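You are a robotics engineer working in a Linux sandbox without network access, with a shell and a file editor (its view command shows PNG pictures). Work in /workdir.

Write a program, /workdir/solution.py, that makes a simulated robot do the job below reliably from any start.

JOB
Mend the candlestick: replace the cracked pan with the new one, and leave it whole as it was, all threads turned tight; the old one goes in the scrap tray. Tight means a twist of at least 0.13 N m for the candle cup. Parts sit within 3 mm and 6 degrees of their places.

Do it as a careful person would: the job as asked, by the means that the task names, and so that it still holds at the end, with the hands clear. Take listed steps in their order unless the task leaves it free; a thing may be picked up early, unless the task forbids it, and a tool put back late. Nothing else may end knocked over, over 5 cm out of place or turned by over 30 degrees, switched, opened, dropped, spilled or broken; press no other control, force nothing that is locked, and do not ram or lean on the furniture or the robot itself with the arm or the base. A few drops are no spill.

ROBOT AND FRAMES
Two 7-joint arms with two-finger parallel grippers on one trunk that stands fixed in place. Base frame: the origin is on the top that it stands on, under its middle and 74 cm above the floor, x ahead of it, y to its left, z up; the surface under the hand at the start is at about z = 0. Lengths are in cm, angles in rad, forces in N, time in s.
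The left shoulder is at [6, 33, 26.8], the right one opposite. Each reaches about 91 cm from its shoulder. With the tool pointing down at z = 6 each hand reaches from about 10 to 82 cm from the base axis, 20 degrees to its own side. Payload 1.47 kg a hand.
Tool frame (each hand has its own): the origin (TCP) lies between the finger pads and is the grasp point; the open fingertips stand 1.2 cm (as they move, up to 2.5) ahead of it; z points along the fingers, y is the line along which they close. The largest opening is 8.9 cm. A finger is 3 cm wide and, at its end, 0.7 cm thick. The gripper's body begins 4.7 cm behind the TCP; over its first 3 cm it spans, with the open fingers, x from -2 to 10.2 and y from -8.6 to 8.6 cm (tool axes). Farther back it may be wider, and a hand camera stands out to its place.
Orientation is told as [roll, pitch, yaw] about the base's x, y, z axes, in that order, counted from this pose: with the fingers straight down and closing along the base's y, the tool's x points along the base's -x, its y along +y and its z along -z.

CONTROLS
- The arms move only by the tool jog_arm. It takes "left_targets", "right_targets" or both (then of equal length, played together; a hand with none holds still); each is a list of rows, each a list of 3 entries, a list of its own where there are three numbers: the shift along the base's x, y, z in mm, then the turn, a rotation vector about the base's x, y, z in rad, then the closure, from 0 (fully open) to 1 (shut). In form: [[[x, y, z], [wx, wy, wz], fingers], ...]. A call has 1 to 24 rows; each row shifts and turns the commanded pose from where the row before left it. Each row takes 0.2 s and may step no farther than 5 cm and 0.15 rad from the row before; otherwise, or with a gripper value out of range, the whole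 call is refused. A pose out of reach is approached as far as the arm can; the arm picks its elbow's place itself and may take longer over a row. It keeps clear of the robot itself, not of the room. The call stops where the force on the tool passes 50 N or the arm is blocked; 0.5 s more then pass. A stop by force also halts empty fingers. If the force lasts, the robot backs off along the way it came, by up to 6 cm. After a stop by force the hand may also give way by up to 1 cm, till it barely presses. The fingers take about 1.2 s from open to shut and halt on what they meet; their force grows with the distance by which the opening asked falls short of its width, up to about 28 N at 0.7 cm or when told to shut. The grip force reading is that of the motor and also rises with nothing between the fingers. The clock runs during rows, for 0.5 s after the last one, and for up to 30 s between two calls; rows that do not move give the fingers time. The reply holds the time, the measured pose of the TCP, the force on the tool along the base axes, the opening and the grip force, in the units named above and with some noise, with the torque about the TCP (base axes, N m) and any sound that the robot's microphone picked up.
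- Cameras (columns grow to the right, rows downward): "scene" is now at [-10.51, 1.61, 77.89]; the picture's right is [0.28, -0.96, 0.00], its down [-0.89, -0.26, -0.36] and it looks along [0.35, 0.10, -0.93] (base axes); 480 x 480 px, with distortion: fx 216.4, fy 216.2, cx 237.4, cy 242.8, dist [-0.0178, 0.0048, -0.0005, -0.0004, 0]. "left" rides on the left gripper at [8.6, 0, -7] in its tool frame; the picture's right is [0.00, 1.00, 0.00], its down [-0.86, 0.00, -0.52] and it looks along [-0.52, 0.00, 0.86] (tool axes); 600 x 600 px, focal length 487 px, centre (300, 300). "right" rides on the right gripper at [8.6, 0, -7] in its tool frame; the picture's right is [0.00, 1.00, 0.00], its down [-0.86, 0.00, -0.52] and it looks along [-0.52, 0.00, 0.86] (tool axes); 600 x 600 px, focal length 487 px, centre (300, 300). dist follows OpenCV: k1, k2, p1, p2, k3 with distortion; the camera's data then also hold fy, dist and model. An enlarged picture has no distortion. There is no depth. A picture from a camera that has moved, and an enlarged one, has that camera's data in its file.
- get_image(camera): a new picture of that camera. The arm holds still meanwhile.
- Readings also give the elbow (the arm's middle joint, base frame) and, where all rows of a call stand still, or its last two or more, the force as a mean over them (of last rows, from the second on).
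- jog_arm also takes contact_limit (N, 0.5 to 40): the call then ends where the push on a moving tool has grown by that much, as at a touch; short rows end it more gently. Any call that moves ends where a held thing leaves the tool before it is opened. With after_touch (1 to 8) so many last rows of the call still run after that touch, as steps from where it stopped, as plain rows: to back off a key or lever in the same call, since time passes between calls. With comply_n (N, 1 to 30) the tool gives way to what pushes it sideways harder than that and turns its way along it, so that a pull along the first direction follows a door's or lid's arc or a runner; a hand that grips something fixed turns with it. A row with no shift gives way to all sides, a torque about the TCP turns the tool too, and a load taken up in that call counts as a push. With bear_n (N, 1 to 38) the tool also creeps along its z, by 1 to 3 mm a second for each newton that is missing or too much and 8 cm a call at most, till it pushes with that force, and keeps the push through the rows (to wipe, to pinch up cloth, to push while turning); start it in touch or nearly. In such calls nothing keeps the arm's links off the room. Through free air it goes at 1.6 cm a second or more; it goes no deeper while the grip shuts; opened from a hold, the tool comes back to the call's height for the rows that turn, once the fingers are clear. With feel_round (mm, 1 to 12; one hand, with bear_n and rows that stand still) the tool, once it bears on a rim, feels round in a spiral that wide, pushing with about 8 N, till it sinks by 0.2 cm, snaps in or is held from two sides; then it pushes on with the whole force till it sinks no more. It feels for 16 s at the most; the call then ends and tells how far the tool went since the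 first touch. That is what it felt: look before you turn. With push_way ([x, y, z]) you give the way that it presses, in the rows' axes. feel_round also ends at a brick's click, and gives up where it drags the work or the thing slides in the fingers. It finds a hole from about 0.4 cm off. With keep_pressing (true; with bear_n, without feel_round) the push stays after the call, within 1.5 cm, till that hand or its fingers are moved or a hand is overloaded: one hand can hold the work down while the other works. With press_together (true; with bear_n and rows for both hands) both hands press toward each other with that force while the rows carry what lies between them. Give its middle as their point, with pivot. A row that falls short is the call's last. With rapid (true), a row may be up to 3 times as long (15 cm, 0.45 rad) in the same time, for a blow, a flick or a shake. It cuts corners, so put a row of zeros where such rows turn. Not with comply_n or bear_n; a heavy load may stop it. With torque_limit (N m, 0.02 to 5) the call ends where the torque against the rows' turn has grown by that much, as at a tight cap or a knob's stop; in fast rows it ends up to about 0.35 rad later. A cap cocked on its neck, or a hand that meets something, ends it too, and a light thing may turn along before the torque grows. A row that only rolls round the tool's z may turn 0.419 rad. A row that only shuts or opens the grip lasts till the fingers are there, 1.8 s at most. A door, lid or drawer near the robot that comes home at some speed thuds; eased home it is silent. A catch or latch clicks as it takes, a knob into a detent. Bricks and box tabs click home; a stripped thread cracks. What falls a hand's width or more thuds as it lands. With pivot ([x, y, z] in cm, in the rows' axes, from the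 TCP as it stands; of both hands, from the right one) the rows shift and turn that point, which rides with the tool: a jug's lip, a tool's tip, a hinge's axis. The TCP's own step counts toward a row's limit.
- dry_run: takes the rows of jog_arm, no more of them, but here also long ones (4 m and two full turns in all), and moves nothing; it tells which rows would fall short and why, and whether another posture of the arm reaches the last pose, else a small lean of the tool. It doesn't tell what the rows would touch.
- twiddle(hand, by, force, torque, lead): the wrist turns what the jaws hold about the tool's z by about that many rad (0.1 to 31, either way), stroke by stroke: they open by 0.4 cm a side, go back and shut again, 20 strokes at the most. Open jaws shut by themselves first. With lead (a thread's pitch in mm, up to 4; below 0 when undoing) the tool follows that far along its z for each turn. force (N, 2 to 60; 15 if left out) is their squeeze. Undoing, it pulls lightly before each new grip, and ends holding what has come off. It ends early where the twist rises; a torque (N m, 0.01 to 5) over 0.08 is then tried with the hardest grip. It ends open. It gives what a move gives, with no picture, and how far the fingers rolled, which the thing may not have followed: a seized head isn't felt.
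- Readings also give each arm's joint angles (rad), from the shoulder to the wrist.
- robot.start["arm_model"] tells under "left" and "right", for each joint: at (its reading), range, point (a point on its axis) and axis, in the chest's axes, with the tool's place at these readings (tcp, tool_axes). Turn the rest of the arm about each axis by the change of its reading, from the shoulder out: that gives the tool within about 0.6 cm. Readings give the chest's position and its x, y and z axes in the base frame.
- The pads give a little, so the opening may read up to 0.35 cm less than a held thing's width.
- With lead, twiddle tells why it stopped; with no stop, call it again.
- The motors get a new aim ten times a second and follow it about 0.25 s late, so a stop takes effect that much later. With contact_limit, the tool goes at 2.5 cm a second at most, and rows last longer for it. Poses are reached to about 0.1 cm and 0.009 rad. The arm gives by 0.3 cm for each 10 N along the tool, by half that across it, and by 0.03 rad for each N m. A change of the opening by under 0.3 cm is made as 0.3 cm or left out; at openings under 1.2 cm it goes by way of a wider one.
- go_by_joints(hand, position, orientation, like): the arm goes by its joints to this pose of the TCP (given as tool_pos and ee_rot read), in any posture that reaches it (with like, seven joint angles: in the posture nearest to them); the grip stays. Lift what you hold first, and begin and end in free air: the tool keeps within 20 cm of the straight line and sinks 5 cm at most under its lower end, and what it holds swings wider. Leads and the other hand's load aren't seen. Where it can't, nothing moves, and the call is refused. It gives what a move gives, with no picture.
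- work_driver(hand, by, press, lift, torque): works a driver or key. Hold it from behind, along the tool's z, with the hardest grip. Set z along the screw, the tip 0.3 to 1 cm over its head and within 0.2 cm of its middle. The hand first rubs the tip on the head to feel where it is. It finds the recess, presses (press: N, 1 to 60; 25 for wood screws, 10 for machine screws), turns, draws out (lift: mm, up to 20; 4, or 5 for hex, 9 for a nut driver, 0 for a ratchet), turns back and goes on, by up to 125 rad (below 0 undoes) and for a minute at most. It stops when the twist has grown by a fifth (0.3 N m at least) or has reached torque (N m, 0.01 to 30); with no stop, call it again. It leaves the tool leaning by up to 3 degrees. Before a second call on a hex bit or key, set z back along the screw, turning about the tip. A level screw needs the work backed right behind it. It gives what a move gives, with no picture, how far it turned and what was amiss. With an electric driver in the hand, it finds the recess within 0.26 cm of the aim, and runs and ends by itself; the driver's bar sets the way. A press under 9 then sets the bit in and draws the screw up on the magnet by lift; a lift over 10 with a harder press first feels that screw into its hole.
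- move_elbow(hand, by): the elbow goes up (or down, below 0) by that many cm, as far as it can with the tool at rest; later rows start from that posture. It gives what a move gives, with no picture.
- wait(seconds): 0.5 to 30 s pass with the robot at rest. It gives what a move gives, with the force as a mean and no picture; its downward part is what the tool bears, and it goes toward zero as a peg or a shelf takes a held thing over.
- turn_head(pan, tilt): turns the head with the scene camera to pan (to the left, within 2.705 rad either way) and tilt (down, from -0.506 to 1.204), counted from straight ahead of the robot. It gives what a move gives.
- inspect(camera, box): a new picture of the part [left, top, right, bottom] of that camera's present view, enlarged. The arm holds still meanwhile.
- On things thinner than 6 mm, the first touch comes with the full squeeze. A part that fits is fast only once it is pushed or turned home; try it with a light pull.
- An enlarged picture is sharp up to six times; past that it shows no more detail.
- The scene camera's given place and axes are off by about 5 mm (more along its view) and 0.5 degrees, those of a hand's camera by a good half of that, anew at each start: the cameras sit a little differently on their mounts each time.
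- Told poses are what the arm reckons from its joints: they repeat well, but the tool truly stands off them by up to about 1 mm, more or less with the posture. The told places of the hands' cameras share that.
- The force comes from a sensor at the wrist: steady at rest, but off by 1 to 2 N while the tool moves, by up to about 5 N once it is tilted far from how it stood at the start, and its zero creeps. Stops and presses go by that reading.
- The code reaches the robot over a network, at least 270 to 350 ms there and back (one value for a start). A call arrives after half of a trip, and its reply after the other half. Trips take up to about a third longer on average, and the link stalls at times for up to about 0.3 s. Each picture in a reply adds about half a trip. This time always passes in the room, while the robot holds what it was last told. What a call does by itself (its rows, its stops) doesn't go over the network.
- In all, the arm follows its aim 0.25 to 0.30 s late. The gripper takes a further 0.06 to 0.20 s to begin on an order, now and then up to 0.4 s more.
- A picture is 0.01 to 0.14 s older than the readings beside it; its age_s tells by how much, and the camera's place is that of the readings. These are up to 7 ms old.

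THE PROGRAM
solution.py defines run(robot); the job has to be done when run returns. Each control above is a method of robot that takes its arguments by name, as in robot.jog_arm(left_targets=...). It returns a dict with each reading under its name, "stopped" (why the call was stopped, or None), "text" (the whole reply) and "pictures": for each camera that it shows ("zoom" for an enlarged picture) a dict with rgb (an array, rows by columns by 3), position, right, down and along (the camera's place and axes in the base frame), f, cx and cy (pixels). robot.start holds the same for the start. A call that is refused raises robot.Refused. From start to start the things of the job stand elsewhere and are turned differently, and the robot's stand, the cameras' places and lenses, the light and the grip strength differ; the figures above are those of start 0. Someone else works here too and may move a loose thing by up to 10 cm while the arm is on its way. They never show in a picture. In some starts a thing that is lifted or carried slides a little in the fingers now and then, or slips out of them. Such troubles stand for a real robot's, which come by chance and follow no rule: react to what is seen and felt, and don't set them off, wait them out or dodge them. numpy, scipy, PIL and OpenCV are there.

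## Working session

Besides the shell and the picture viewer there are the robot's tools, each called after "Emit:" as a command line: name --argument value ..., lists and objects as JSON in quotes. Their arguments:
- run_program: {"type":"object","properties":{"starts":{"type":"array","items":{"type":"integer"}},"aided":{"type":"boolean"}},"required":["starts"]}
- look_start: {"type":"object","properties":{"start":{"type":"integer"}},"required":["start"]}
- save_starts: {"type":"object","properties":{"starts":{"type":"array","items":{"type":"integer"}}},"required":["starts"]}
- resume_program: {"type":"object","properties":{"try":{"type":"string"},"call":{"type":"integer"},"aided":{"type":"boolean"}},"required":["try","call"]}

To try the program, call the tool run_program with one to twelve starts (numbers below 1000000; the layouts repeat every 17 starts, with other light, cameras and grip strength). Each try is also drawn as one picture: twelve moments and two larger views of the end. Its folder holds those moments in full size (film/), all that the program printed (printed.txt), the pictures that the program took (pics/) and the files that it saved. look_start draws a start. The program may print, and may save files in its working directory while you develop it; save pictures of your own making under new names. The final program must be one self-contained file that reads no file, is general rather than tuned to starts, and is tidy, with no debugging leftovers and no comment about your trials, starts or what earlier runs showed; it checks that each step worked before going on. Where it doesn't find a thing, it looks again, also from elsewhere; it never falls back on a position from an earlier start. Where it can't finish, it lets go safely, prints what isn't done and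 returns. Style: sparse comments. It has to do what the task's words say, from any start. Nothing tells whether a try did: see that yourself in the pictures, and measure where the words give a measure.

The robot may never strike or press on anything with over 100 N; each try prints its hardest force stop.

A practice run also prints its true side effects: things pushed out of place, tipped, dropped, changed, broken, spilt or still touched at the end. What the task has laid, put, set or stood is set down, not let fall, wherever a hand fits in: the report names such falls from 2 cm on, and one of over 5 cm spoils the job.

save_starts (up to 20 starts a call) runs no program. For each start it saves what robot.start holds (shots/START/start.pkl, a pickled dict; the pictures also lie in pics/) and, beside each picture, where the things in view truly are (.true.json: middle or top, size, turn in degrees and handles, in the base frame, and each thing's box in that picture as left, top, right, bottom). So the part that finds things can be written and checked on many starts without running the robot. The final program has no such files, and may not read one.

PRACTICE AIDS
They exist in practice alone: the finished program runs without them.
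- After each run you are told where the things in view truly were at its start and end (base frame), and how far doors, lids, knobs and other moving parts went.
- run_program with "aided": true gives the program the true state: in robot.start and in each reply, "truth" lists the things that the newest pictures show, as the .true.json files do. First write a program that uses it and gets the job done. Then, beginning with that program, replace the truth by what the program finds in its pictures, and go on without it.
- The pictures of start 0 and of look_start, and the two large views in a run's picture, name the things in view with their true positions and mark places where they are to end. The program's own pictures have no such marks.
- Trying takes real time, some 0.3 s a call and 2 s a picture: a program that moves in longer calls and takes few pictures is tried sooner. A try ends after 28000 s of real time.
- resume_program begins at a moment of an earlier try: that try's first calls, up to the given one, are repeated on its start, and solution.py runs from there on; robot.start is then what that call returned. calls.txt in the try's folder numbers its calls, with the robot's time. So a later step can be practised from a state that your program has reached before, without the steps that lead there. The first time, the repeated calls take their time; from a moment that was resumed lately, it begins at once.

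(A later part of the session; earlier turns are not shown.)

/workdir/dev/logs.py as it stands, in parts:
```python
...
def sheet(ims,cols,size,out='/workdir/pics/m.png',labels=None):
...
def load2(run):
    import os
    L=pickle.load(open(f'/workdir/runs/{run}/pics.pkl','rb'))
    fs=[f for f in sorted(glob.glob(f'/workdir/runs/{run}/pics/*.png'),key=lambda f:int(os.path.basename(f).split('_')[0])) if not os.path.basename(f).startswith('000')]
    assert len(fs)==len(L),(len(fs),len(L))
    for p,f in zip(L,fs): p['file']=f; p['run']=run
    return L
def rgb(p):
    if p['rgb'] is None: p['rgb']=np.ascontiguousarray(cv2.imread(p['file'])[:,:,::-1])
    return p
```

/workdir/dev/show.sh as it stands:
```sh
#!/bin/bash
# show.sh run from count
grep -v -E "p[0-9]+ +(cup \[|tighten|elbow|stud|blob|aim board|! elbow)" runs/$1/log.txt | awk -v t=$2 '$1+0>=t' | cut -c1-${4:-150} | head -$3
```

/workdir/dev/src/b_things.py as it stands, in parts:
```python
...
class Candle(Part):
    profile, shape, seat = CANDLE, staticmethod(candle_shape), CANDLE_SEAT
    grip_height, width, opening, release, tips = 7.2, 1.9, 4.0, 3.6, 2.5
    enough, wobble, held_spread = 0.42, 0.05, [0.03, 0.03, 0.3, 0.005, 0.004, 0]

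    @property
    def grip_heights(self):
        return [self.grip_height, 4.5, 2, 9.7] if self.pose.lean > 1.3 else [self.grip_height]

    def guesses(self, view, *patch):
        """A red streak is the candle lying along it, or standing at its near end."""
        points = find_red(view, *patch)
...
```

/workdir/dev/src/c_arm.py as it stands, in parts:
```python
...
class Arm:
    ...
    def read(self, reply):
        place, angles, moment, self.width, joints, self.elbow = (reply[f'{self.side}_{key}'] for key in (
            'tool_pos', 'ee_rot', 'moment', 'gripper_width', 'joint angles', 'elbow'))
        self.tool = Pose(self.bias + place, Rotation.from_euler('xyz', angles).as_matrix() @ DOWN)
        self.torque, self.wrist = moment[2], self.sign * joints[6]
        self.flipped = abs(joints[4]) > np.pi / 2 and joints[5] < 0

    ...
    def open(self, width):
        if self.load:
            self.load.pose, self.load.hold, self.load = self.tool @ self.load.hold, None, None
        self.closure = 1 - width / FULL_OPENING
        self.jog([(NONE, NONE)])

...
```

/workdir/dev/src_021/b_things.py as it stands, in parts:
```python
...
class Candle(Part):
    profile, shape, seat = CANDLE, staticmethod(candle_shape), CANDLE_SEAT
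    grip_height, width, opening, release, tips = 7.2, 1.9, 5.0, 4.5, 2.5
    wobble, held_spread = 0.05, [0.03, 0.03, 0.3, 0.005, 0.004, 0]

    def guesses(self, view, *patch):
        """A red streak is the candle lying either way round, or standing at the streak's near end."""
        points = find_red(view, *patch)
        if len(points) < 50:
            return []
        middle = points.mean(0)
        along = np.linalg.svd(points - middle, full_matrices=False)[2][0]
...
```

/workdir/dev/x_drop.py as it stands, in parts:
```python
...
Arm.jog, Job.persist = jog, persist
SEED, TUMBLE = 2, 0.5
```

View /workdir/pics/m.png

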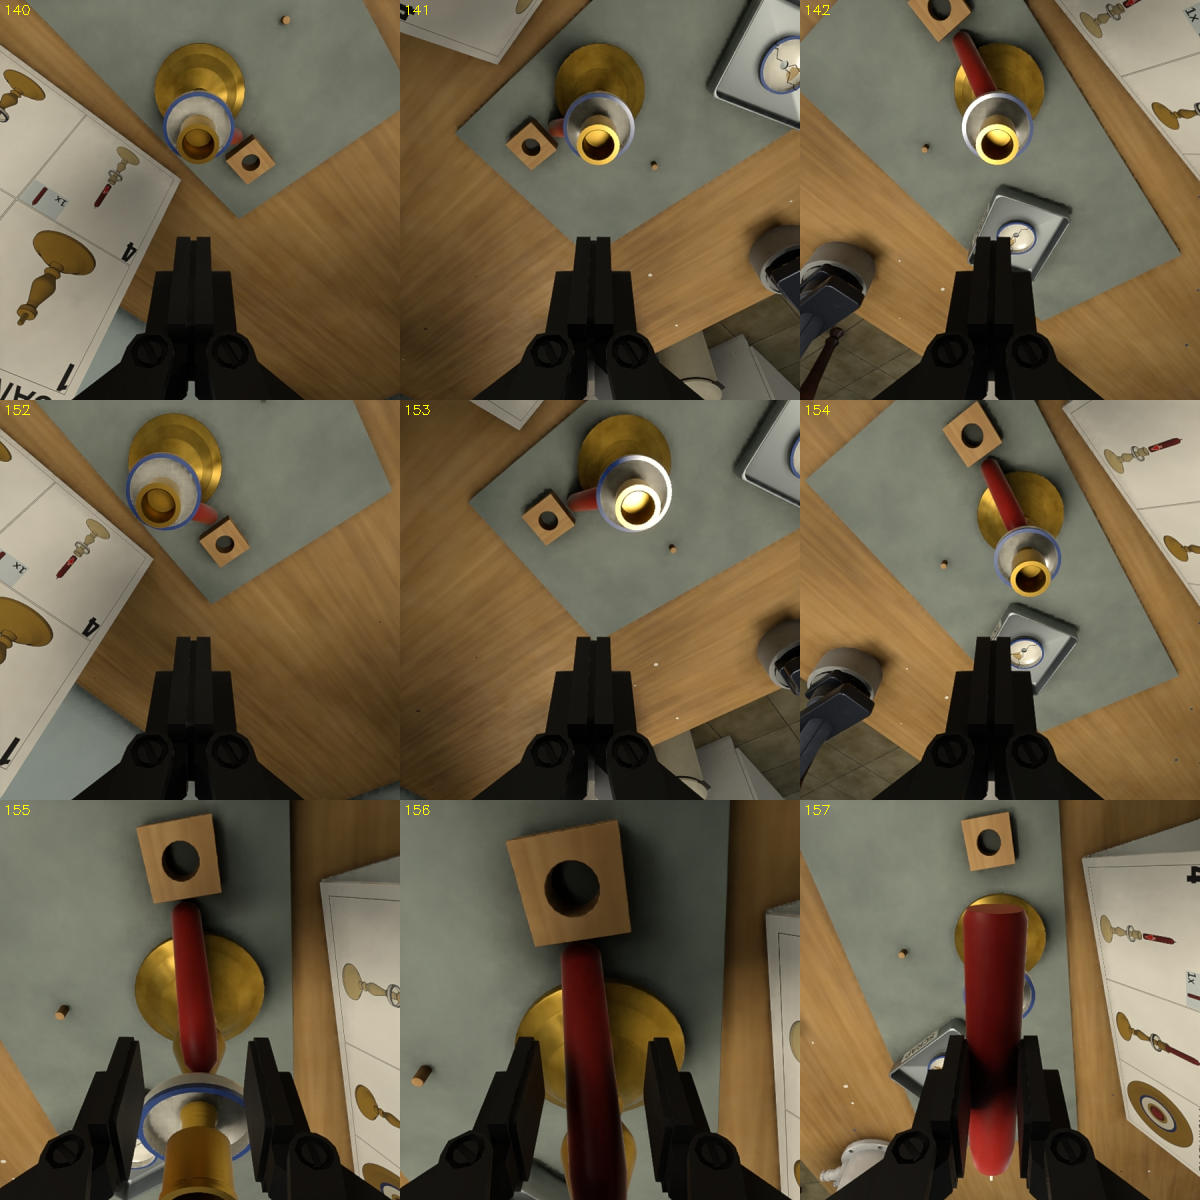

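```bash
cd /workdir && python - <<'EOF'
def sub(p,a,b):
    s=open(p).read(); assert s.count(a)==1,(p,a,s.count(a)); open(p,'w').write(s.replace(a,b))
B,C,D='dev/src/b_things.py','dev/src/c_arm.py','dev/src/d_job.py'
sub(B,"    enough, wobble, held_spread = 0.42, 0.05, [0.03, 0.03, 0.3, 0.005, 0.004, 0]","    wobble, held_spread = 0.05, [0.03, 0.03, 0.3, 0.005, 0.004, 0]")
EOF
sed -i 's/^SEED, TUMBLE = 2, 0.5/SEED, TUMBLE = 3, 0.3/' dev/x_drop.py && python dev/build.py x_drop
```

```text
1433 lines
```

Emit:
run_program --starts '[143,144,145,146,147,148,149,150,151,152,153,154]'

```text
start 143: the program ran to its end; ended at 917 s after 538 calls; force stops 0; side effects: cs cracked was dropped, not set down; picture: runs/040_start143/film.png
truly, at the start (base frame, cm): candlestick stem middle [29.1, 3.5, 7.6], turned -94.0 degrees; new pan middle [15.8, 5.7, 1.6], turned 80.0 degrees; red candle middle [29.1, 3.5, 21.0], turned -94.0 degrees; candle cup middle [29.1, 3.5, 15.3], turned -94.0 degrees; cracked pan middle [29.1, 3.5, 13.4], turned -94.0 degrees; scrap tray top [22.0, -11.0, 1.3], turned -94.0 degrees; candlestick leaflet middle [55.9, 3.5, 13.3], turned -87.0 degrees; scrap tray middle [22.0, -11.0, 2.2], turned -94.0 degrees; candlestick project board middle [27.3, 6.7, 1.5], turned -94.0 degrees
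truly, at the end (base frame, cm): candlestick stem middle [29.1, 3.3, 7.6], turned -95.0 degrees; new pan middle [29.1, 3.3, 13.4], turned 85.0 degrees; red candle middle [29.1, 3.3, 21.0], turned -66.0 degrees; candle cup middle [29.1, 3.3, 15.3], turned -108.0 degrees; cracked pan middle [24.3, -8.6, 2.0], turned -63.0 degrees; scrap tray top [22.0, -11.0, 1.3], turned -94.0 degrees; candlestick project board middle [27.3, 6.6, 1.5], turned -94.0 degrees; candlestick leaflet middle [55.9, 3.5, 13.3], turned -87.0 degrees; scrap tray middle [22.0, -11.0, 2.2], turned -94.0 degrees
97 The candle slipped out of the fingers.
219 The candle cup slipped out of the fingers.
287 The cracked pan slipped out of the fingers.
402 The candle cup slipped out of the fingers.
764 The candle slipped out of the fingers.
917 The candlestick is mended.

start 144: the program ran to its end; ended at 1012 s after 582 calls; force stops 0; side effects: none; picture: runs/040_start144/film.png
truly, at the start (base frame, cm): candlestick stem middle [25.1, -8.6, 7.6], turned -94.0 degrees; new pan middle [25.9, 18.9, 1.6], turned -17.0 degrees; red candle middle [25.1, -8.6, 21.0], turned -94.0 degrees; candle cup middle [25.1, -8.6, 15.3], turned -94.0 degrees; cracked pan middle [25.1, -8.6, 13.4], turned -94.0 degrees; scrap tray top [21.7, -22.0, 1.3], turned -93.0 degrees; scrap tray middle [21.7, -22.0, 2.2], turned -93.0 degrees; candlestick leaflet middle [56.7, -1.8, 13.3], turned -89.0 degrees; candlestick project board middle [26.7, -4.2, 1.5], turned -93.0 degrees
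truly, at the end (base frame, cm): candlestick stem middle [25.1, -8.6, 7.6], turned -95.0 degrees; new pan middle [25.2, -8.5, 13.4], turned -142.0 degrees; red candle middle [25.1, -8.6, 21.0], turned 148.0 degrees; candle cup middle [25.1, -8.6, 15.3], turned -12.0 degrees; cracked pan middle [21.5, -21.9, 2.0], turned -34.0 degrees; scrap tray top [21.7, -22.0, 1.3], turned -93.0 degrees; candlestick project board middle [26.7, -4.2, 1.5], turned -93.0 degrees; scrap tray middle [21.7, -22.0, 2.2], turned -93.0 degrees
95 The candle slipped out of the fingers.
243 The candle cup slipped out of the fingers.
410 The new pan slipped out of the fingers.
872 The candle slipped out of the fingers.
1012 The candlestick is mended.

start 145: the program ran to its end; ended at 1134 s after 648 calls; force stops 0; side effects: none; picture: runs/040_start145/film.png
truly, at the start (base frame, cm): candlestick stem middle [24.3, 2.3, 7.6], turned -81.0 degrees; new pan middle [20.3, 19.0, 1.6], turned 36.0 degrees; red candle middle [24.3, 2.3, 21.0], turned -81.0 degrees; candle cup middle [24.3, 2.3, 15.3], turned -81.0 degrees; cracked pan middle [24.3, 2.3, 13.4], turned -81.0 degrees; scrap tray top [21.3, -20.1, 1.3], turned -92.0 degrees; candlestick leaflet middle [52.2, -2.8, 13.3], turned -91.0 degrees; candlestick project board middle [26.0, -2.3, 1.5], turned -92.0 degrees
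truly, at the end (base frame, cm): candlestick stem middle [24.5, 2.4, 7.6], turned 33.0 degrees; new pan middle [24.5, 2.3, 13.4], turned 126.0 degrees; red candle middle [29.6, -23.0, 3.4], turned -68.0 degrees; candle cup middle [24.5, 2.4, 15.3], turned 171.0 degrees; cracked pan middle [21.4, -20.3, 2.0], turned 165.0 degrees; scrap tray top [21.4, -20.2, 1.3], turned -92.0 degrees; scrap tray middle [21.4, -20.2, 2.2], turned -92.0 degrees; candlestick project board middle [26.0, -2.3, 1.5], turned -92.0 degrees; candlestick leaflet middle [52.2, -2.8, 13.3], turned -91.0 degrees
100 The candle slipped out of the fingers.
254 The candle cup slipped out of the fingers.
807 The hand met something on its way.
838 The hand met something on its way.
889 The candle slipped out of the fingers.
926 The hand met something on its way.
956 The hand met something on its way.
980 The hand met something on its way.
1004 The hand met something on its way.
1027 The hand met something on its way.
1056 The hand met something on its way.
1084 The hand met something on its way.
1108 The hand met something on its way.
1130 The hand met something on its way.
1134 Not done: put candle in.

start 146: the program ran to its end; ended at 995 s after 512 calls; force stops 0; side effects: none; picture: runs/040_start146/film.png
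truly, at the start (base frame, cm): candlestick stem middle [33.8, 6.1, 7.6], turned -47.0 degrees; new pan middle [18.7, 1.6, 1.5], turned -37.0 degrees; red candle middle [33.8, 6.1, 21.0], turned -47.0 degrees; candle cup middle [33.8, 6.1, 15.3], turned -47.0 degrees; cracked pan middle [33.8, 6.1, 13.4], turned -47.0 degrees; scrap tray top [27.1, -15.5, 1.3], turned -93.0 degrees; candlestick leaflet middle [58.7, 13.2, 13.3], turned -87.0 degrees; scrap tray middle [27.1, -15.5, 2.2], turned -93.0 degrees; candlestick project board middle [32.0, 2.3, 1.5], turned -93.0 degrees
truly, at the end (base frame, cm): candlestick stem middle [33.8, 6.0, 7.6], turned -47.0 degrees; new pan middle [33.8, 6.0, 13.4], turned 68.0 degrees; red candle middle [41.3, 18.1, 1.8], turned 149.0 degrees; candle cup middle [34.4, -11.1, 2.3], turned -13.0 degrees; cracked pan middle [27.2, -15.1, 2.0], turned -34.0 degrees; scrap tray top [27.2, -15.3, 1.3], turned -92.0 degrees; scrap tray middle [27.2, -15.3, 2.2], turned -92.0 degrees; candlestick project board middle [32.0, 2.3, 1.5], turned -93.0 degrees; candlestick leaflet middle [58.7, 13.2, 13.3], turned -87.0 degrees
97 The candle slipped out of the fingers.
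264 The candle cup slipped out of the fingers.
436 The new pan slipped out of the fingers.
572 The hand met something on its way.
620 The candle cup slipped out of the fingers.
698 The hand met something on its way.
728 The hand met something on its way.
759 The hand met something on its way.
789 The hand met something on its way.
820 The hand met something on its way.
857 The hand met something on its way.
890 The hand met something on its way.
923 The hand met something on its way.
954 The hand met something on its way.
992 The hand met something on its way.
995 Not done: screw cup on, put candle in.

start 147: the program ran to its end; ended at 933 s after 568 calls; force stops 0; side effects: cs cracked was dropped, not set down; picture: runs/040_start147/film.png
truly, at the start (base frame, cm): candlestick stem middle [26.7, 1.9, 7.6], turned -116.0 degrees; new pan middle [31.3, 14.1, 1.6], turned 124.0 degrees; red candle middle [26.7, 1.9, 21.0], turned -116.0 degrees; candle cup middle [26.7, 1.9, 15.3], turned -116.0 degrees; cracked pan middle [26.7, 1.9, 13.4], turned -116.0 degrees; scrap tray top [24.8, -19.3, 1.3], turned -96.0 degrees; scrap tray middle [24.8, -19.3, 2.2], turned -96.0 degrees; candlestick leaflet middle [59.6, -7.5, 13.3], turned -88.0 degrees; candlestick project board middle [30.8, -1.8, 1.5], turned -96.0 degrees
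truly, at the end (base frame, cm): candlestick stem middle [26.7, 1.9, 7.6], turned -117.0 degrees; new pan middle [26.8, 1.9, 13.4], turned 168.0 degrees; red candle middle [26.7, 1.9, 21.0], turned -45.0 degrees; candle cup middle [26.7, 1.9, 15.3], turned -139.0 degrees; cracked pan middle [24.5, -20.7, 2.0], turned -95.0 degrees; scrap tray top [24.8, -19.3, 1.3], turned -96.0 degrees; candlestick project board middle [30.8, -1.8, 1.5], turned -96.0 degrees; scrap tray middle [24.8, -19.3, 2.2], turned -96.0 degrees
97 The candle slipped out of the fingers.
303 The candle cup slipped out of the fingers.
360 The cracked pan slipped out of the fingers.
411 The new pan slipped out of the fingers.
621 The candle cup slipped out of the fingers.
933 The candlestick is mended.

start 148: the program ran to its end; ended at 1101 s after 622 calls; force stops 0; side effects: none; picture: runs/040_start148/film.png
truly, at the start (base frame, cm): candlestick stem middle [24.6, -3.7, 7.6], turned -112.0 degrees; new pan middle [30.5, 20.2, 1.6], turned -150.0 degrees; red candle middle [24.6, -3.7, 21.0], turned -112.0 degrees; candle cup middle [24.6, -3.7, 15.3], turned -112.0 degrees; cracked pan middle [24.6, -3.7, 13.4], turned -112.0 degrees; scrap tray top [24.7, -20.9, 1.3], turned -97.0 degrees; candlestick leaflet middle [60.0, -0.8, 13.3], turned -86.0 degrees; candlestick project board middle [30.8, -3.5, 1.5], turned -97.0 degrees
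truly, at the end (base frame, cm): candlestick stem middle [24.6, -3.7, 7.6], turned -114.0 degrees; new pan middle [24.6, -3.8, 13.4], turned 133.0 degrees; red candle middle [24.6, -3.6, 21.0], turned -87.0 degrees; candle cup middle [24.6, -3.7, 15.3], turned 58.0 degrees; cracked pan middle [24.4, -20.8, 2.0], turned -84.0 degrees; scrap tray top [24.7, -20.9, 1.3], turned -97.0 degrees; candlestick project board middle [30.8, -3.5, 1.5], turned -97.0 degrees; scrap tray middle [24.7, -20.9, 2.2], turned -97.0 degrees
99 The candle slipped out of the fingers.
377 The new pan slipped out of the fingers.
434 The new pan has moved.
545 The candle cup slipped out of the fingers.
1101 The candlestick is mended.

start 149: the program ran to its end; ended at 883 s after 509 calls; force stops 0; side effects: none; picture: runs/040_start149/film.png
truly, at the start (base frame, cm): candlestick stem middle [37.2, 5.3, 7.6], turned -100.0 degrees; new pan middle [18.2, 2.9, 1.5], turned 102.0 degrees; red candle middle [37.2, 5.3, 21.0], turned -100.0 degrees; candle cup middle [37.2, 5.3, 15.3], turned -100.0 degrees; cracked pan middle [37.2, 5.3, 13.4], turned -100.0 degrees; scrap tray top [26.1, -11.9, 1.3], turned -151.0 degrees; candlestick leaflet middle [58.8, -8.0, 13.3], turned -84.0 degrees; scrap tray middle [26.1, -11.9, 2.2], turned -151.0 degrees; candlestick project board middle [31.3, -4.3, 1.5], turned -92.0 degrees
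truly, at the end (base frame, cm): candlestick stem middle [36.9, 5.0, 7.6], turned -108.0 degrees; new pan middle [36.9, 5.0, 13.4], turned 85.0 degrees; red candle middle [36.9, 5.0, 21.0], turned -101.0 degrees; candle cup middle [36.9, 5.0, 15.3], turned -120.0 degrees; cracked pan middle [26.2, -11.7, 2.0], turned -124.0 degrees; scrap tray top [26.1, -11.9, 1.3], turned -151.0 degrees; candlestick leaflet middle [58.8, -8.0, 13.3], turned -84.0 degrees; candlestick project board middle [31.3, -4.3, 1.5], turned -92.0 degrees; scrap tray middle [26.1, -11.9, 2.2], turned -151.0 degrees
259 The candle cup slipped out of the fingers.
506 The candle cup slipped out of the fingers.
859 The candle slipped out of the fingers.
883 The candlestick is mended.

start 150: the program ran to its end; ended at 1068 s after 563 calls; force stops 0; side effects: none; picture: runs/040_start150/film.png
truly, at the start (base frame, cm): candlestick stem middle [32.9, 4.4, 7.6], turned -67.0 degrees; new pan middle [24.2, 23.7, 1.6], turned -31.0 degrees; red candle middle [32.9, 4.4, 21.0], turned -67.0 degrees; candle cup middle [32.9, 4.4, 15.3], turned -67.0 degrees; cracked pan middle [32.9, 4.4, 13.4], turned -67.0 degrees; scrap tray top [25.4, -17.0, 1.3], turned -97.0 degrees; scrap tray middle [25.4, -17.0, 2.2], turned -97.0 degrees; candlestick project board middle [31.7, 0.3, 1.5], turned -97.0 degrees; candlestick leaflet middle [62.0, 2.4, 13.3], turned -90.0 degrees
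truly, at the end (base frame, cm): candlestick stem middle [32.9, 4.3, 7.6], turned -67.0 degrees; new pan middle [24.2, 23.7, 1.6], turned -31.0 degrees; red candle middle [40.0, 19.3, 6.8], turned -42.0 degrees; candle cup middle [31.5, 3.8, 14.9], turned 92.0 degrees; cracked pan middle [32.9, 4.3, 13.5], turned -66.0 degrees; scrap tray top [25.4, -17.0, 1.3], turned -97.0 degrees; scrap tray middle [25.4, -17.0, 2.2], turned -97.0 degrees
249 The candle cup slipped out of the fingers.
515 The candle cup is not to be seen.
795 The candle cup is not to be seen.
1065 The candle cup is not to be seen.
1068 Not done: take cup off, scrap old pan, fit new pan, screw cup on, put candle in.

start 151: the program ran to its end; ended at 863 s after 522 calls; force stops 0; side effects: cs cracked was dropped, not set down; picture: runs/040_start151/film.png
truly, at the start (base frame, cm): candlestick stem middle [33.0, 9.6, 7.6], turned -156.0 degrees; new pan middle [20.1, 15.6, 1.6], turned -55.0 degrees; red candle middle [33.0, 9.6, 21.0], turned -156.0 degrees; candle cup middle [33.0, 9.6, 15.3], turned -156.0 degrees; cracked pan middle [33.0, 9.6, 13.4], turned -156.0 degrees; scrap tray top [23.8, -12.1, 1.3], turned -99.0 degrees; candlestick leaflet middle [60.5, 4.9, 13.3], turned -91.0 degrees; candlestick project board middle [30.6, 5.1, 1.5], turned -99.0 degrees; scrap tray middle [23.8, -12.1, 2.2], turned -99.0 degrees
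truly, at the end (base frame, cm): candlestick stem middle [33.0, 9.5, 7.6], turned -158.0 degrees; new pan middle [33.1, 9.4, 13.4], turned -47.0 degrees; red candle middle [33.0, 9.5, 21.0], turned -123.0 degrees; candle cup middle [33.0, 9.5, 15.3], turned -60.0 degrees; cracked pan middle [25.5, -9.2, 2.0], turned -136.0 degrees; scrap tray top [23.8, -12.1, 1.3], turned -99.0 degrees; candlestick project board middle [30.5, 5.0, 1.5], turned -99.0 degrees; candlestick leaflet middle [60.5, 4.9, 13.3], turned -91.0 degrees
302 The cracked pan slipped out of the fingers.
372 The new pan slipped out of the fingers.
724 The candle slipped out of the fingers.
863 The candlestick is mended.

start 152: the program ran to its end; ended at 1456 s after 897 calls; force stops 0; side effects: none; picture: runs/040_start152/film.png
truly, at the start (base frame, cm): candlestick stem middle [31.8, -7.6, 7.6], turned -46.0 degrees; new pan middle [19.7, 11.0, 1.6], turned -56.0 degrees; red candle middle [31.8, -7.6, 21.0], turned -46.0 degrees; candle cup middle [31.8, -7.6, 15.3], turned -46.0 degrees; cracked pan middle [31.8, -7.6, 13.4], turned -46.0 degrees; scrap tray top [26.5, -30.6, 1.3], turned -93.0 degrees; candlestick project board middle [31.4, -12.8, 1.5], turned -93.0 degrees; scrap tray middle [26.5, -30.6, 2.2], turned -93.0 degrees
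truly, at the end (base frame, cm): candlestick stem middle [31.8, -7.6, 7.6], turned -46.0 degrees; new pan middle [10.7, -24.9, 0.7], turned -5.0 degrees; red candle middle [30.7, 4.2, 1.8], turned -13.0 degrees; candle cup middle [24.9, -18.2, 3.1], turned -122.0 degrees; cracked pan middle [26.2, -30.6, 2.0], turned 10.0 degrees; scrap tray top [26.5, -30.6, 1.3], turned -93.0 degrees; candlestick project board middle [31.4, -12.8, 1.5], turned -93.0 degrees
93 The candle slipped out of the fingers.
368 The new pan slipped out of the fingers.
638 The new pan is not to be seen.
904 The new pan is not to be seen.
1162 The left elbow would swing too wide.
1452 The new pan is not to be seen.
1456 Not done: fit new pan, screw cup on, put candle in.

start 153: the program ran to its end; ended at 1039 s after 608 calls; force stops 0; side effects: none; picture: runs/040_start153/film.png
truly, at the start (base frame, cm): candlestick stem middle [20.4, 3.6, 7.6], turned -83.0 degrees; new pan middle [24.7, 31.3, 1.6], turned -53.0 degrees; red candle middle [20.4, 3.6, 21.0], turned -83.0 degrees; candle cup middle [20.4, 3.6, 15.3], turned -83.0 degrees; cracked pan middle [20.4, 3.6, 13.4], turned -83.0 degrees; scrap tray top [22.4, -12.4, 1.3], turned -91.0 degrees; candlestick leaflet middle [52.5, 0.6, 13.3], turned -88.0 degrees
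truly, at the end (base frame, cm): candlestick stem middle [20.2, 3.4, 7.6], turned -92.0 degrees; new pan middle [20.2, 3.4, 13.4], turned -133.0 degrees; red candle middle [20.2, 3.4, 21.0], turned -14.0 degrees; candle cup middle [20.2, 3.4, 15.3], turned 94.0 degrees; cracked pan middle [22.2, -12.4, 2.0], turned -54.0 degrees; scrap tray top [22.4, -12.4, 1.3], turned -91.0 degrees; candlestick project board middle [26.6, 5.5, 1.5], turned -91.0 degrees; scrap tray middle [22.4, -12.4, 2.2], turned -91.0 degrees
101 The candle slipped out of the fingers.
249 The candle cup slipped out of the fingers.
420 The new pan slipped out of the fingers.
906 The candle slipped out of the fingers.
1039 The candlestick is mended.

start 154: the program ran to its end; ended at 803 s after 463 calls; force stops 0; side effects: none; picture: runs/040_start154/film.png
truly, at the start (base frame, cm): candlestick stem middle [36.2, -4.1, 7.6], turned -112.0 degrees; new pan middle [31.3, 9.4, 1.6], turned 134.0 degrees; red candle middle [36.2, -4.1, 21.0], turned -112.0 degrees; candle cup middle [36.2, -4.1, 15.3], turned -112.0 degrees; cracked pan middle [36.2, -4.1, 13.4], turned -112.0 degrees; scrap tray top [19.3, -12.6, 1.3], turned 179.0 degrees; candlestick project board middle [31.7, -9.8, 1.5], turned -94.0 degrees; candlestick leaflet middle [60.3, -15.9, 13.3], turned -88.0 degrees; scrap tray middle [19.3, -12.6, 2.2], turned 179.0 degrees
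truly, at the end (base frame, cm): candlestick stem middle [36.1, -4.3, 7.6], turned -10.0 degrees; new pan middle [36.1, -4.3, 13.4], turned 102.0 degrees; red candle middle [36.1, -4.3, 21.0], turned 98.0 degrees; candle cup middle [36.1, -4.3, 15.3], turned -32.0 degrees; cracked pan middle [19.6, -14.9, 2.0], turned 85.0 degrees; scrap tray top [19.2, -12.6, 1.3], turned 179.0 degrees; candlestick project board middle [31.7, -9.8, 1.5], turned -94.0 degrees; candlestick leaflet middle [60.3, -15.9, 13.3], turned -88.0 degrees; scrap tray middle [19.2, -12.6, 2.2], turned 179.0 degrees
87 The candle slipped out of the fingers.
239 The candle cup slipped out of the fingers.
380 The cracked pan slipped out of the fingers.
498 The candle cup slipped out of the fingers.
803 The candlestick is mended.
```

```bash
cd /workdir && grep -E "cup \[|last stroke|lift stopped|PRINT|DROP|DONE|tighten" runs/040_start154/log.txt | cut -c1-100 | awk '$1>190'; echo; grep -E "cup \[|last stroke|lift stopped|PRINT|DROP|DONE|tighten" runs/040_start145/log.txt | cut -c1-100 | awk '$1>200 && $1<800'
```

```text
 198.1 c123 p40 cup [-0.02 -0.01 12.55] 0.114 0.668 0.000
 208.7 c130 p42 cup [ 0.01 -0.   12.61] 0.136 0.684 -0.010
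 219.5 c137 p44 cup [ 0.03 -0.01 12.68] 0.083 0.747 0.000
 228.2 c140 p44 last stroke 1.601 0.000
 234.4 c144 p45 held candle cup [-0.02 -0.    4.1 ] 0.190 0.621 3.010
 237.1 c146 p45 DROP candle cup [35.87 -7.94 21.39]
 238.8 c147 p45 PRINT The candle cup slipped out of the fingers.
 246.2 c154 p48 examine candle cup [36.48 -4.69  1.1 ] 96.125 0.333 [0.54 3.24 0.2 ]
 266.7 c166 p54 examine candle cup [36.28 -4.23 13.55] 0.524 0.574 [ 0.02 -0.02  0.45]
 278.1 c170 p55 reach candle cup [0.02 0.09 0.05] 0.781 [-0.03 -0.01 -0.12]
 283.0 c174 p57 cup [-0.02 -0.01 12.65] 0.234 0.682 -0.010
 293.6 c181 p59 cup [-0.09 -0.15 12.67] 0.223 0.701 -0.010
 303.1 c184 p59 last stroke 1.604 -0.010
 309.3 c188 p60 held candle cup [0.01 0.   4.14] 0.240 0.620 2.960
 320.4 c192 p61 held candle cup [ 0.01 -0.01  4.16] -0.044 0.624 2.960
 338.6 c202 p64 examine candle cup [ 37.49 -24.65   0.88] 0.677 0.670 [ 0.03 -0.04  0.02]
 338.6 c202 p64 holds candle cup [-0.01  0.   -0.02] 0.677
 338.6 c202 p64 DONE take_cup_off
 377.5 c228 p72 DROP cracked pan [ 19.2  -12.53  19.7 ]
 379.6 c229 p72 PRINT The cracked pan slipped out of the fingers.
 396.1 c241 p78 DONE scrap_old_pan
 456.8 c279 p90 DONE fit_new_pan
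 464.7 c285 p93 examine candle cup [ 37.52 -24.63   0.91] 0.741 0.649 [0.03 0.02 0.03]
 464.7 c285 p93 holds candle cup [  1.36 -20.27 -12.69] 0.741
 475.0 c290 p94 reach candle cup [-0.05 -0.02 -0.02] 0.750 [ 0.08  0.03 -0.05]
 478.2 c292 p95 reach candle cup [-0.04 -0.02  0.02] 0.728 [-0.04 -0.    0.08]
 490.7 c299 p96 held candle cup [-0.01 -0.01  4.09] 0.285 0.584 2.910
 495.7 c301 p96 DROP candle cup [36.07 -4.31 21.4 ]
 497.6 c302 p96 PRINT The candle cup slipped out of the fingers.
 506.8 c309 p99 examine candle cup [36.33 -4.85  0.86] 90.529 0.302 [ 0.26 -0.55 -0.04]
 528.1 c321 p105 examine candle cup [36.15 -4.34 13.56] 0.287 0.522 [-0.   -0.03  0.46]
 528.1 c321 p105 holds candle cup [-0.   -0.03 -0.04] 0.287
 547.2 c325 p106 reach candle cup [-0.09 -0.05  0.07] 0.798 [-0.06  0.04  0.08]
 552.0 c329 p108 cup [-0.03 -0.04 12.69] 0.228 0.747 -0.020
 566.6 c336 p110 cup [-0.03 -0.04 12.62] 0.199 0.758 0.000
 579.8 c343 p112 cup [-0.06 -0.04 12.55] 0.368 0.741 0.000
 593.3 c350 p114 cup [-0.07 -0.05 12.47] 0.310 0.761 -0.010
 607.3 c357 p116 cup [-0.01  0.   12.38] 0.181 0.715 -0.010
 620.8 c364 p118 cup [-0.07 -0.03 12.35] 0.045 0.713 -0.010
 634.4 c371 p120 cup [-0.03 -0.04 12.29] 0.415 0.742 -0.010
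 648.8 c378 p122 cup [-0.06 -0.   12.22] 0.091 0.711 -0.010
 661.0 c383 p122 tighten 0.040 2.880
 662.7 c384 p122 tighten 0.040 2.880
 664.4 c385 p122 tighten 0.070 2.880
 666.2 c386 p122 tighten 0.060 2.880
 668.0 c387 p122 tighten 0.080 2.880
 669.7 c388 p122 tighten 0.100 2.850
 671.4 c389 p122 tighten 0.240 2.850
 674.0 c391 p122 DONE screw_cup_on
 778.4 c448 p136 aim candle cup [ 0.05 -0.02 -0.04] 0.522
 800.5 c462 p141 DONE put_candle_in
 802.7 c463 p141 PRINT The candlestick is mended.

 201.6 c126 p39 cup [-0.04 -0.03 12.47] 0.197 0.591 0.010
 212.5 c133 p41 cup [-0.01 -0.01 12.54] 0.113 0.585 0.020
 223.6 c140 p43 cup [-0.01 -0.04 12.61] 0.650 0.654 0.010
 234.5 c147 p45 cup [-0.04 -0.06 12.67] 0.424 0.713 0.020
 243.5 c150 p45 last stroke 1.603 0.020
 249.7 c154 p46 held candle cup [ 0.02 -0.02  4.08] 0.228 0.693 2.940
 252.2 c156 p46 DROP candle cup [26.68 -1.06 21.35]
 253.9 c157 p46 PRINT The candle cup slipped out of the fingers.
 261.8 c164 p49 examine candle cup [24.62  1.77  1.12] 98.180 0.328 [-2.05  2.81  0.22]
 282.6 c176 p55 examine candle cup [24.41  2.3  13.55] 0.566 0.591 [0.01 0.02 0.45]
 294.1 c180 p56 reach candle cup [0.04 0.05 0.03] 0.730 [-0.04 -0.03 -0.02]
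 298.8 c184 p58 cup [-0.01 -0.   12.65] 0.392 0.730 0.020
 311.1 c191 p60 cup [ 0.15  0.15 12.64] 0.554 0.520 0.010
 321.9 c198 p62 cup [ 0.16  0.12 12.64] 0.458 0.668 0.010
 332.8 c205 p64 cup [ 0.1   0.11 12.65] 0.543 0.705 0.020
 343.6 c212 p66 cup [ 0.06  0.11 12.64] 0.132 0.673 0.020
 354.4 c219 p68 cup [ 0.07  0.14 12.65] 0.298 0.665 0.000
 365.4 c226 p70 cup [ 0.1   0.13 12.67] 0.155 0.721 0.010
 374.2 c229 p70 last stroke 1.601 0.010
 380.3 c233 p71 held candle cup [ 0.01 -0.03  4.05] 0.137 0.680 3.010
 392.8 c238 p72 held candle cup [ 0.01 -0.03  4.05] 0.041 0.663 3.010
 410.8 c248 p75 examine candle cup [ 33.55 -15.71   0.92] 0.704 0.639 [ 0.04  0.01 -0.02]
 410.8 c248 p75 holds candle cup [0.01 0.06 0.02] 0.704
 410.8 c248 p75 DONE take_cup_off
 471.8 c286 p87 DONE scrap_old_pan
 556.0 c336 p99 DONE fit_new_pan
 565.4 c343 p102 examine candle cup [ 33.56 -15.7    0.93] 0.880 0.724 [0.   0.01 0.01]
 565.4 c343 p102 holds candle cup [  9.03 -18.18 -12.67] 0.880
 577.8 c349 p103 reach candle cup [-0.03  0.02 -0.02] 0.797 [0.06 0.01 0.06]
 580.9 c351 p104 reach candle cup [ 0.   -0.03 -0.02] 0.724 [ 0.02 -0.02 -0.  ]
 591.1 c357 p105 held candle cup [-0.   -0.02  4.14] -0.372 0.624 2.880
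 595.3 c361 p106 held candle cup [-0.   -0.03  4.16] -0.728 0.625 2.880
 604.1 c369 p109 held candle cup [-0.   -0.03  4.15] -0.656 0.646 2.880
 624.2 c383 p114 examine candle cup [24.54  2.38 13.55] 0.508 0.689 [-0.01 -0.01 -0.01]
 624.2 c383 p114 holds candle cup [-0.    0.   -0.05] 0.508
 635.6 c387 p115 reach candle cup [-0.06 -0.02  0.04] 0.790 [0.02 0.09 0.05]
 640.3 c391 p117 cup [-0.    0.02 12.64] 0.483 0.657 0.020
 655.4 c398 p119 cup [ 0.01  0.04 12.59] 0.626 0.640 0.020
 669.0 c405 p121 cup [-0.04  0.02 12.52] 0.297 0.679 0.020
 682.5 c412 p123 cup [ 0.03  0.03 12.45] 0.524 0.614 0.020
 696.4 c419 p125 cup [-0.   -0.01 12.4 ] 0.643 0.689 0.010
 712.3 c426 p127 cup [ 0.02  0.07 12.33] 0.405 0.561 0.010
 727.9 c433 p129 cup [-0.   -0.01 12.26] 0.531 0.692 0.010
 741.8 c440 p131 cup [-0.01 -0.01 12.2 ] 0.618 0.649 0.010
 755.0 c445 p131 tighten 0.040 2.880
 756.7 c446 p131 tighten 0.060 2.880
 758.5 c447 p131 tighten 0.060 2.880
 760.2 c448 p131 tighten 0.110 2.880
 762.0 c449 p131 tighten 0.130 2.880
 763.6 c450 p131 tighten 0.130 2.880
 765.4 c451 p131 tighten 0.190 2.880
 767.1 c452 p131 tighten 0.210 2.880
 768.8 c453 p131 tighten 0.220 2.880
 770.5 c454 p131 tighten 0.270 2.880
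 773.1 c456 p131 DONE screw_cup_on
```

```bash
cd /workdir && for f in runs/0*/log.txt; do awk -v f=$f '/DROP/{d=$1} /slipped out/{ if ($1-d>4 || d=="") {print f, p2; print f, p1; print f, $0; getline; print f, $0; print ""} } !/thud|! stop/{p2=p1; p1=$0}' $f; done | cut -c6-170 | head -120
```

```text
021_start104/log.txt  368.6 c226 p77 held new pan [ 0.1  -0.01  2.86] -0.894 0.081 1.750
021_start104/log.txt  368.6 c226 p77 room 3.000 0.000
021_start104/log.txt  373.2 c228 p77 PRINT The new pan slipped out of the fingers.
021_start104/log.txt  387.1 c234 p80 examine new pan [31.38 19.17  2.22] 66.010 0.151 [1.76 2.43 1.24]

021_start106/log.txt  419.2 c265 p90 reach candle cup [-0.06  0.04  0.02] 0.672 [-0.05  0.04  0.01]
021_start106/log.txt  429.2 c271 p91 held candle cup [-0.13 -0.    4.13] -0.262 0.611 2.880
021_start106/log.txt  431.9 c272 p91 PRINT The candle cup slipped out of the fingers.
021_start106/log.txt  439.6 c279 p94 examine candle cup [25.24 -1.4   0.86] 1.176 0.000 [ 1.53 -1.53  0.  ]

021_start110/log.txt  653.0 c436 p167 reach cracked pan [-0.07 -0.05  0.07] 0.795 [ 0.06  0.13 -0.02]
021_start110/log.txt  655.5 c438 p168 reach cracked pan [-0.06 -0.03  0.05] 0.717 [ 0.04 -0.03  0.04]
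021_start110/log.txt  665.8 c443 p168 PRINT The cracked pan slipped out of the fingers.
021_start110/log.txt  673.0 c450 p171 examine cracked pan [ 34.34 -18.19   0.95] 0.694 0.642 [-0.26 -0.67  0.02]

024_start108/log.txt  505.0 c315 p104 reach candle cup [-0.09  0.25 -0.13] 0.500 [-0.05  0.04  0.06]
024_start108/log.txt  508.1 c317 p105 reach candle cup [-0.02 -0.11  0.16] 0.542 [ 0.03 -0.01  0.  ]
024_start108/log.txt  517.7 c322 p105 PRINT The candle cup slipped out of the fingers.
024_start108/log.txt  526.0 c329 p108 examine candle cup [35.98 -6.88  0.83] 0.542 0.553 [-0.28  1.97 -0.07]

025_start104/log.txt  381.6 c238 p77 reach cracked pan [ 0.01 -0.04 -0.  ] 0.833 [ 0.07  0.05 -0.08]
025_start104/log.txt  384.7 c240 p78 reach cracked pan [ 0.07  0.03 -0.08] 0.567 [-0.06 -0.02 -0.  ]
025_start104/log.txt  393.6 c244 p78 PRINT The cracked pan slipped out of the fingers.
025_start104/log.txt  402.9 c251 p81 examine cracked pan [ 25.72 -14.31   0.92] 1.186 0.650 [-0.22  0.11  0.02]

025_start110/log.txt  459.9 c293 p93 reach candle cup [ 0.04 -0.06  0.24] 0.593 [-0.06 -0.01 -0.04]
025_start110/log.txt  462.9 c295 p94 reach candle cup [ 0.04 -0.01  0.04] 0.426 [ 0.02  0.   -0.01]
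025_start110/log.txt  471.6 c300 p94 PRINT The candle cup slipped out of the fingers.
025_start110/log.txt  480.8 c307 p97 examine candle cup [35.5   2.3   0.83] 1.190 0.571 [-0.11  0.3  -0.07]

027_start116/log.txt  651.1 c417 p146 reach candle cup [-0.25  0.54 -0.86] 0.435 [ 0.02  0.06 -0.03]
027_start116/log.txt  653.5 c419 p147 reach candle cup [-0.12  0.48 -0.68] 0.243 [-0.03 -0.06  0.02]
027_start116/log.txt  662.0 c423 p147 PRINT The candle cup slipped out of the fingers.
027_start116/log.txt  671.8 c430 p150 examine candle cup [32.63  0.11  1.59] 87.140 0.235 [-1.73  0.36  0.69]

027_start117/log.txt  545.8 c341 p103 reach candle cup [ 0.03 -0.03 -0.  ] 0.752 [0.09 0.   0.04]
027_start117/log.txt  548.7 c343 p104 reach candle cup [ 0.02 -0.02  0.01] 0.664 [-0.02  0.05 -0.03]
027_start117/log.txt  557.2 c347 p104 PRINT The candle cup slipped out of the fingers.
027_start117/log.txt  566.0 c354 p107 examine candle cup [39.5  -4.08  2.31] 90.857 0.627 [3.65 1.91 1.41]

027_start118/log.txt  515.8 c321 p101 reach candle cup [ 0.07 -0.01  0.03] 0.706 [0.04 0.04 0.1 ]
027_start118/log.txt  518.7 c323 p102 reach candle cup [0.06 0.02 0.03] 0.708 [-0.02 -0.01  0.01]
027_start118/log.txt  528.3 c328 p102 PRINT The candle cup slipped out of the fingers.
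027_start118/log.txt  537.2 c336 p105 examine candle cup [24.4   8.98  1.83] 90.155 0.284 [-1.19 -0.77  0.93]

032_start128/log.txt  235.0 c152 p44 held candle cup [ 0.01 -0.01  4.12] -0.076 0.701 3.000
032_start128/log.txt  235.0 c152 p44 room 1.985 0.000 [ 0.  0. -0.] 0
032_start128/log.txt  237.7 c154 p44 PRINT The candle cup slipped out of the fingers.
032_start128/log.txt  245.4 c161 p47 examine candle cup [29.55 -3.31  5.18] 179.884 0.547 [ 1.17 -0.91  4.28]

039_start132/log.txt 1012.0 c619 p192 blob [ 17.5  -27.25   2.9 ] 0.354
039_start132/log.txt 1012.0 c619 p192 blob [39.5 23.5  2.9] 0.689
039_start132/log.txt 1015.2 c620 p192 PRINT The candle slipped out of the fingers.
039_start132/log.txt 1022.3 c627 p195 examine candle cup [37.18  5.1  13.05] 0.198 0.668 [-0.   -0.05 -0.05]

040_start143/log.txt  214.9 c139 p40 held candle cup [-0.   -0.    4.11] -0.123 0.593 2.880
040_start143/log.txt  214.9 c139 p40 room 1.658 0.000 [ 0.  0. -0.] 0
040_start143/log.txt  218.8 c141 p40 PRINT The candle cup slipped out of the fingers.
040_start143/log.txt  227.2 c148 p43 examine candle cup [32.68 -6.17  2.32] 90.560 0.616 [0.67 0.51 1.42]
```

```bash
cd /workdir && dev/show.sh 040_start150 240 12 150; python - <<'EOF'
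import sys; sys.path.insert(0,'dev')
from logs import *
L=load2('040_start150')
n=[i for i,p in enumerate(L) if p['last']['time_s']>250][0]
I=list(range(n,n+9))
sheet([rgb(L[i])['rgb'] for i in I],3,400,labels=[str(i+1) for i in I])
EOF
echo; dev/show.sh 040_start146 540 60 150
```

```text
 244.6 c151 p45 held candle cup [-0.    0.    4.04] 0.266 0.657 2.960
 244.6 c151 p45 room 2.181 0.200 [-0. -0.  0.] 0
 247.2 c153 p45 DROP candle cup [34.29  0.26 21.34]
 248.9 c154 p45 PRINT The candle cup slipped out of the fingers.
 256.6 c161 p48 examine candle cup [32.88  3.77  0.88] 88.333 0.312 [-1.43  3.49 -0.02]
 271.2 c167 p51 examine candlestick [32.69  4.29  0.9 ] 0.000 0.697 [-0.01 -0.01 -0.  ]
 277.6 c173 p54 examine candle cup [33.    3.88  0.66] 86.693 0.303 [  0.31  -0.41 -12.44]
 298.3 c185 p60 examine candle cup [31.41 11.7   2.61] 68.739 0.109 [-1.9  -0.34  1.71]
 312.0 c191 p63 examine candle cup [26.56  7.14  4.82] 117.224 0.094 [ 0.5  -2.15  3.92]
 328.1 c198 p66 examine candle cup [32.15  4.17  1.39] 99.884 0.297 [4.59 3.64 0.49]
 356.9 c211 p70 examine candle cup [36.83  7.35  3.72] 123.022 0.191 [-1.92  0.85  2.82]
 379.9 c223 p76 examine candle cup [28.81  1.56  2.32] 112.248 0.199 [ 2.06 -2.19  1.42]

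 543.7 c318 p104 examine new pan [33.72  5.94 12.65] 0.192 0.872 [-0.04 -0.02 -0.05]
 543.7 c318 p104 holds new pan [ 0.   -0.06 -0.05] 0.192
 543.7 c318 p104 DONE fit_new_pan
 551.0 c324 p107 examine candle cup [30.69 -4.74  2.29] 89.957 0.640 [-0.01  0.01 -0.03]
 551.0 c324 p107 holds candle cup [ -3.02 -10.74 -11.31] 89.957
 551.0 c324 p107 room 1.045 1.225 [ 0.  0. -0.] 5.909
 569.1 c329 p108 reach candle cup [-0.01 -0.05  0.14] 0.693 [-0.04  0.01 -0.  ]
 572.0 c330 p108 PRINT The hand met something on its way.
 580.5 c337 p111 examine candle cup [30.7  -4.76  2.32] 90.655 0.610 [ 0.   -0.02  0.03]
 580.5 c337 p111 holds candle cup [ -3.01 -10.75 -11.28] 90.655
 580.5 c337 p111 room 2.668 1.223 [ 0.25 -0.17  0.  ] 6.789
 602.0 c342 p112 reach candle cup [ 0.03  0.11 -0.07] 0.656 [-0.06  0.13  0.01]
 605.1 c344 p113 reach candle cup [-0.03  0.06 -0.03] 0.656 [ 0.01 -0.03 -0.01]
 615.5 c350 p114 room 2.063 1.009 [ 0.28 -0.13  0.  ] -2.593
 618.3 c352 p114   ! (heard: thud)
 618.3 c352 p114 DROP candle cup [ 38.59 -14.68  20.54]
 620.2 c353 p114 PRINT The candle cup slipped out of the fingers.
 628.9 c360 p117 examine candle cup [ 38.51 -12.82   1.91] 65.034 0.157 [-0.07  1.85  1.01]
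 644.9 c366 p120 examine candlestick [33.68  6.    0.9 ] 0.000 0.751 [-0.04  0.    0.  ]
 651.8 c372 p123 examine candle cup [33.89  5.48  1.61] 82.896 0.237 [  0.21  -0.51 -11.49]
 674.6 c384 p129 examine candle cup [ 33.82 -13.32   2.33] 90.580 0.724 [-1.25 -2.15  1.43]
 674.6 c384 p129 holds candle cup [  0.15 -19.32 -11.27] 90.580
 674.6 c384 p129 room 0.003 2.322 [-0.58  0.14  0.  ] 3.710
 694.8 c389 p130 reach candle cup [0.02 0.1  0.03] 0.645 [-0.06 -0.05 -0.04]
 697.6 c390 p130 PRINT The hand met something on its way.
 707.6 c397 p133 examine candle cup [ 33.83 -13.33   2.3 ] 90.423 0.675 [ 0.   -0.01 -0.03]
 707.6 c397 p133 holds candle cup [  0.15 -19.33 -11.3 ] 90.423
 707.6 c397 p133 room 0.276 0.819 [-0. -0.  0.] 5.954
 725.6 c402 p134 reach candle cup [-0.03 -0.06  0.14] 0.729 [-0.11 -0.05  0.01]
 728.2 c403 p134 PRINT The hand met something on its way.
 738.5 c411 p137 examine candle cup [ 33.83 -13.33   2.34] 90.610 0.689 [0.   0.   0.04]
 738.5 c411 p137 holds candle cup [  0.16 -19.32 -11.26] 90.610
 738.5 c411 p137 room 0.285 2.328 [-0. -0.  0.] 5.897
 756.4 c416 p138 reach candle cup [0.   0.06 0.05] 0.720 [-0.05 -0.01 -0.06]
 759.2 c417 p138 PRINT The hand met something on its way.
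 768.3 c424 p141 examine candle cup [ 33.83 -13.33   2.31] 90.674 0.679 [ 0.   -0.   -0.03]
 768.3 c424 p141 holds candle cup [  0.16 -19.33 -11.29] 90.674
 768.3 c424 p141 room -0.026 0.828 [-0.34  0.01  0.  ] 6.542
 786.9 c429 p142 reach candle cup [0.   0.01 0.1 ] 0.732 [-0.18 -0.11 -0.  ]
 789.4 c430 p142 PRINT The hand met something on its way.
 799.2 c437 p145 examine candle cup [ 33.83 -13.33   2.33] 90.503 0.686 [-0.01  0.    0.02]
 799.2 c437 p145 holds candle cup [  0.15 -19.32 -11.27] 90.503
 799.2 c437 p145 room -0.094 2.326 [-0.29  0.07  0.  ] 6.030
 817.6 c442 p146 reach candle cup [0.06 0.04 0.01] 0.626 [-0.03 -0.01 -0.12]
 820.1 c443 p146 PRINT The hand met something on its way.
 829.5 c450 p149 examine candle cup [ 33.82 -13.31   2.29] 90.562 0.716 [-0.01  0.01 -0.05]
 829.5 c450 p149 holds candle cup [  0.14 -19.31 -11.31] 90.562
 829.5 c450 p149 room 0.220 2.336 [ 0.78 -0.19  0.  ] 7.353
 854.5 c456 p150 reach candle cup [0.01 0.03 0.02] 0.771 [ 0.02  0.04 -0.03]
 857.3 c457 p150 PRINT The hand met something on its way.
 867.5 c464 p153 examine candle cup [ 33.83 -13.32   2.33] 90.690 0.681 [ 0.01 -0.01  0.05]
 867.5 c464 p153 holds candle cup [  0.16 -19.31 -11.27] 90.690
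 867.5 c464 p153 room 0.109 0.809 [ 0.58 -0.14  0.  ] 7.290
 886.7 c469 p154 reach candle cup [-0.08 -0.18  0.19] 0.537 [-0.19  0.02 -0.01]
 889.5 c470 p154 PRINT The hand met something on its way.
 899.5 c477 p157 examine candle cup [ 33.79 -13.31   2.27] 90.084 0.681 [-0.04  0.01 -0.06]
 899.5 c477 p157 holds candle cup [  0.12 -19.31 -11.33] 90.084
 899.5 c477 p157 room -0.108 0.820 [ 0.29 -0.07  0.  ] 6.812
 920.5 c482 p158 reach candle cup [ 0.04  0.15 -0.16] 0.629 [-0.02 -0.    0.  ]
 923.3 c483 p158 PRINT The hand met something on its way.
```

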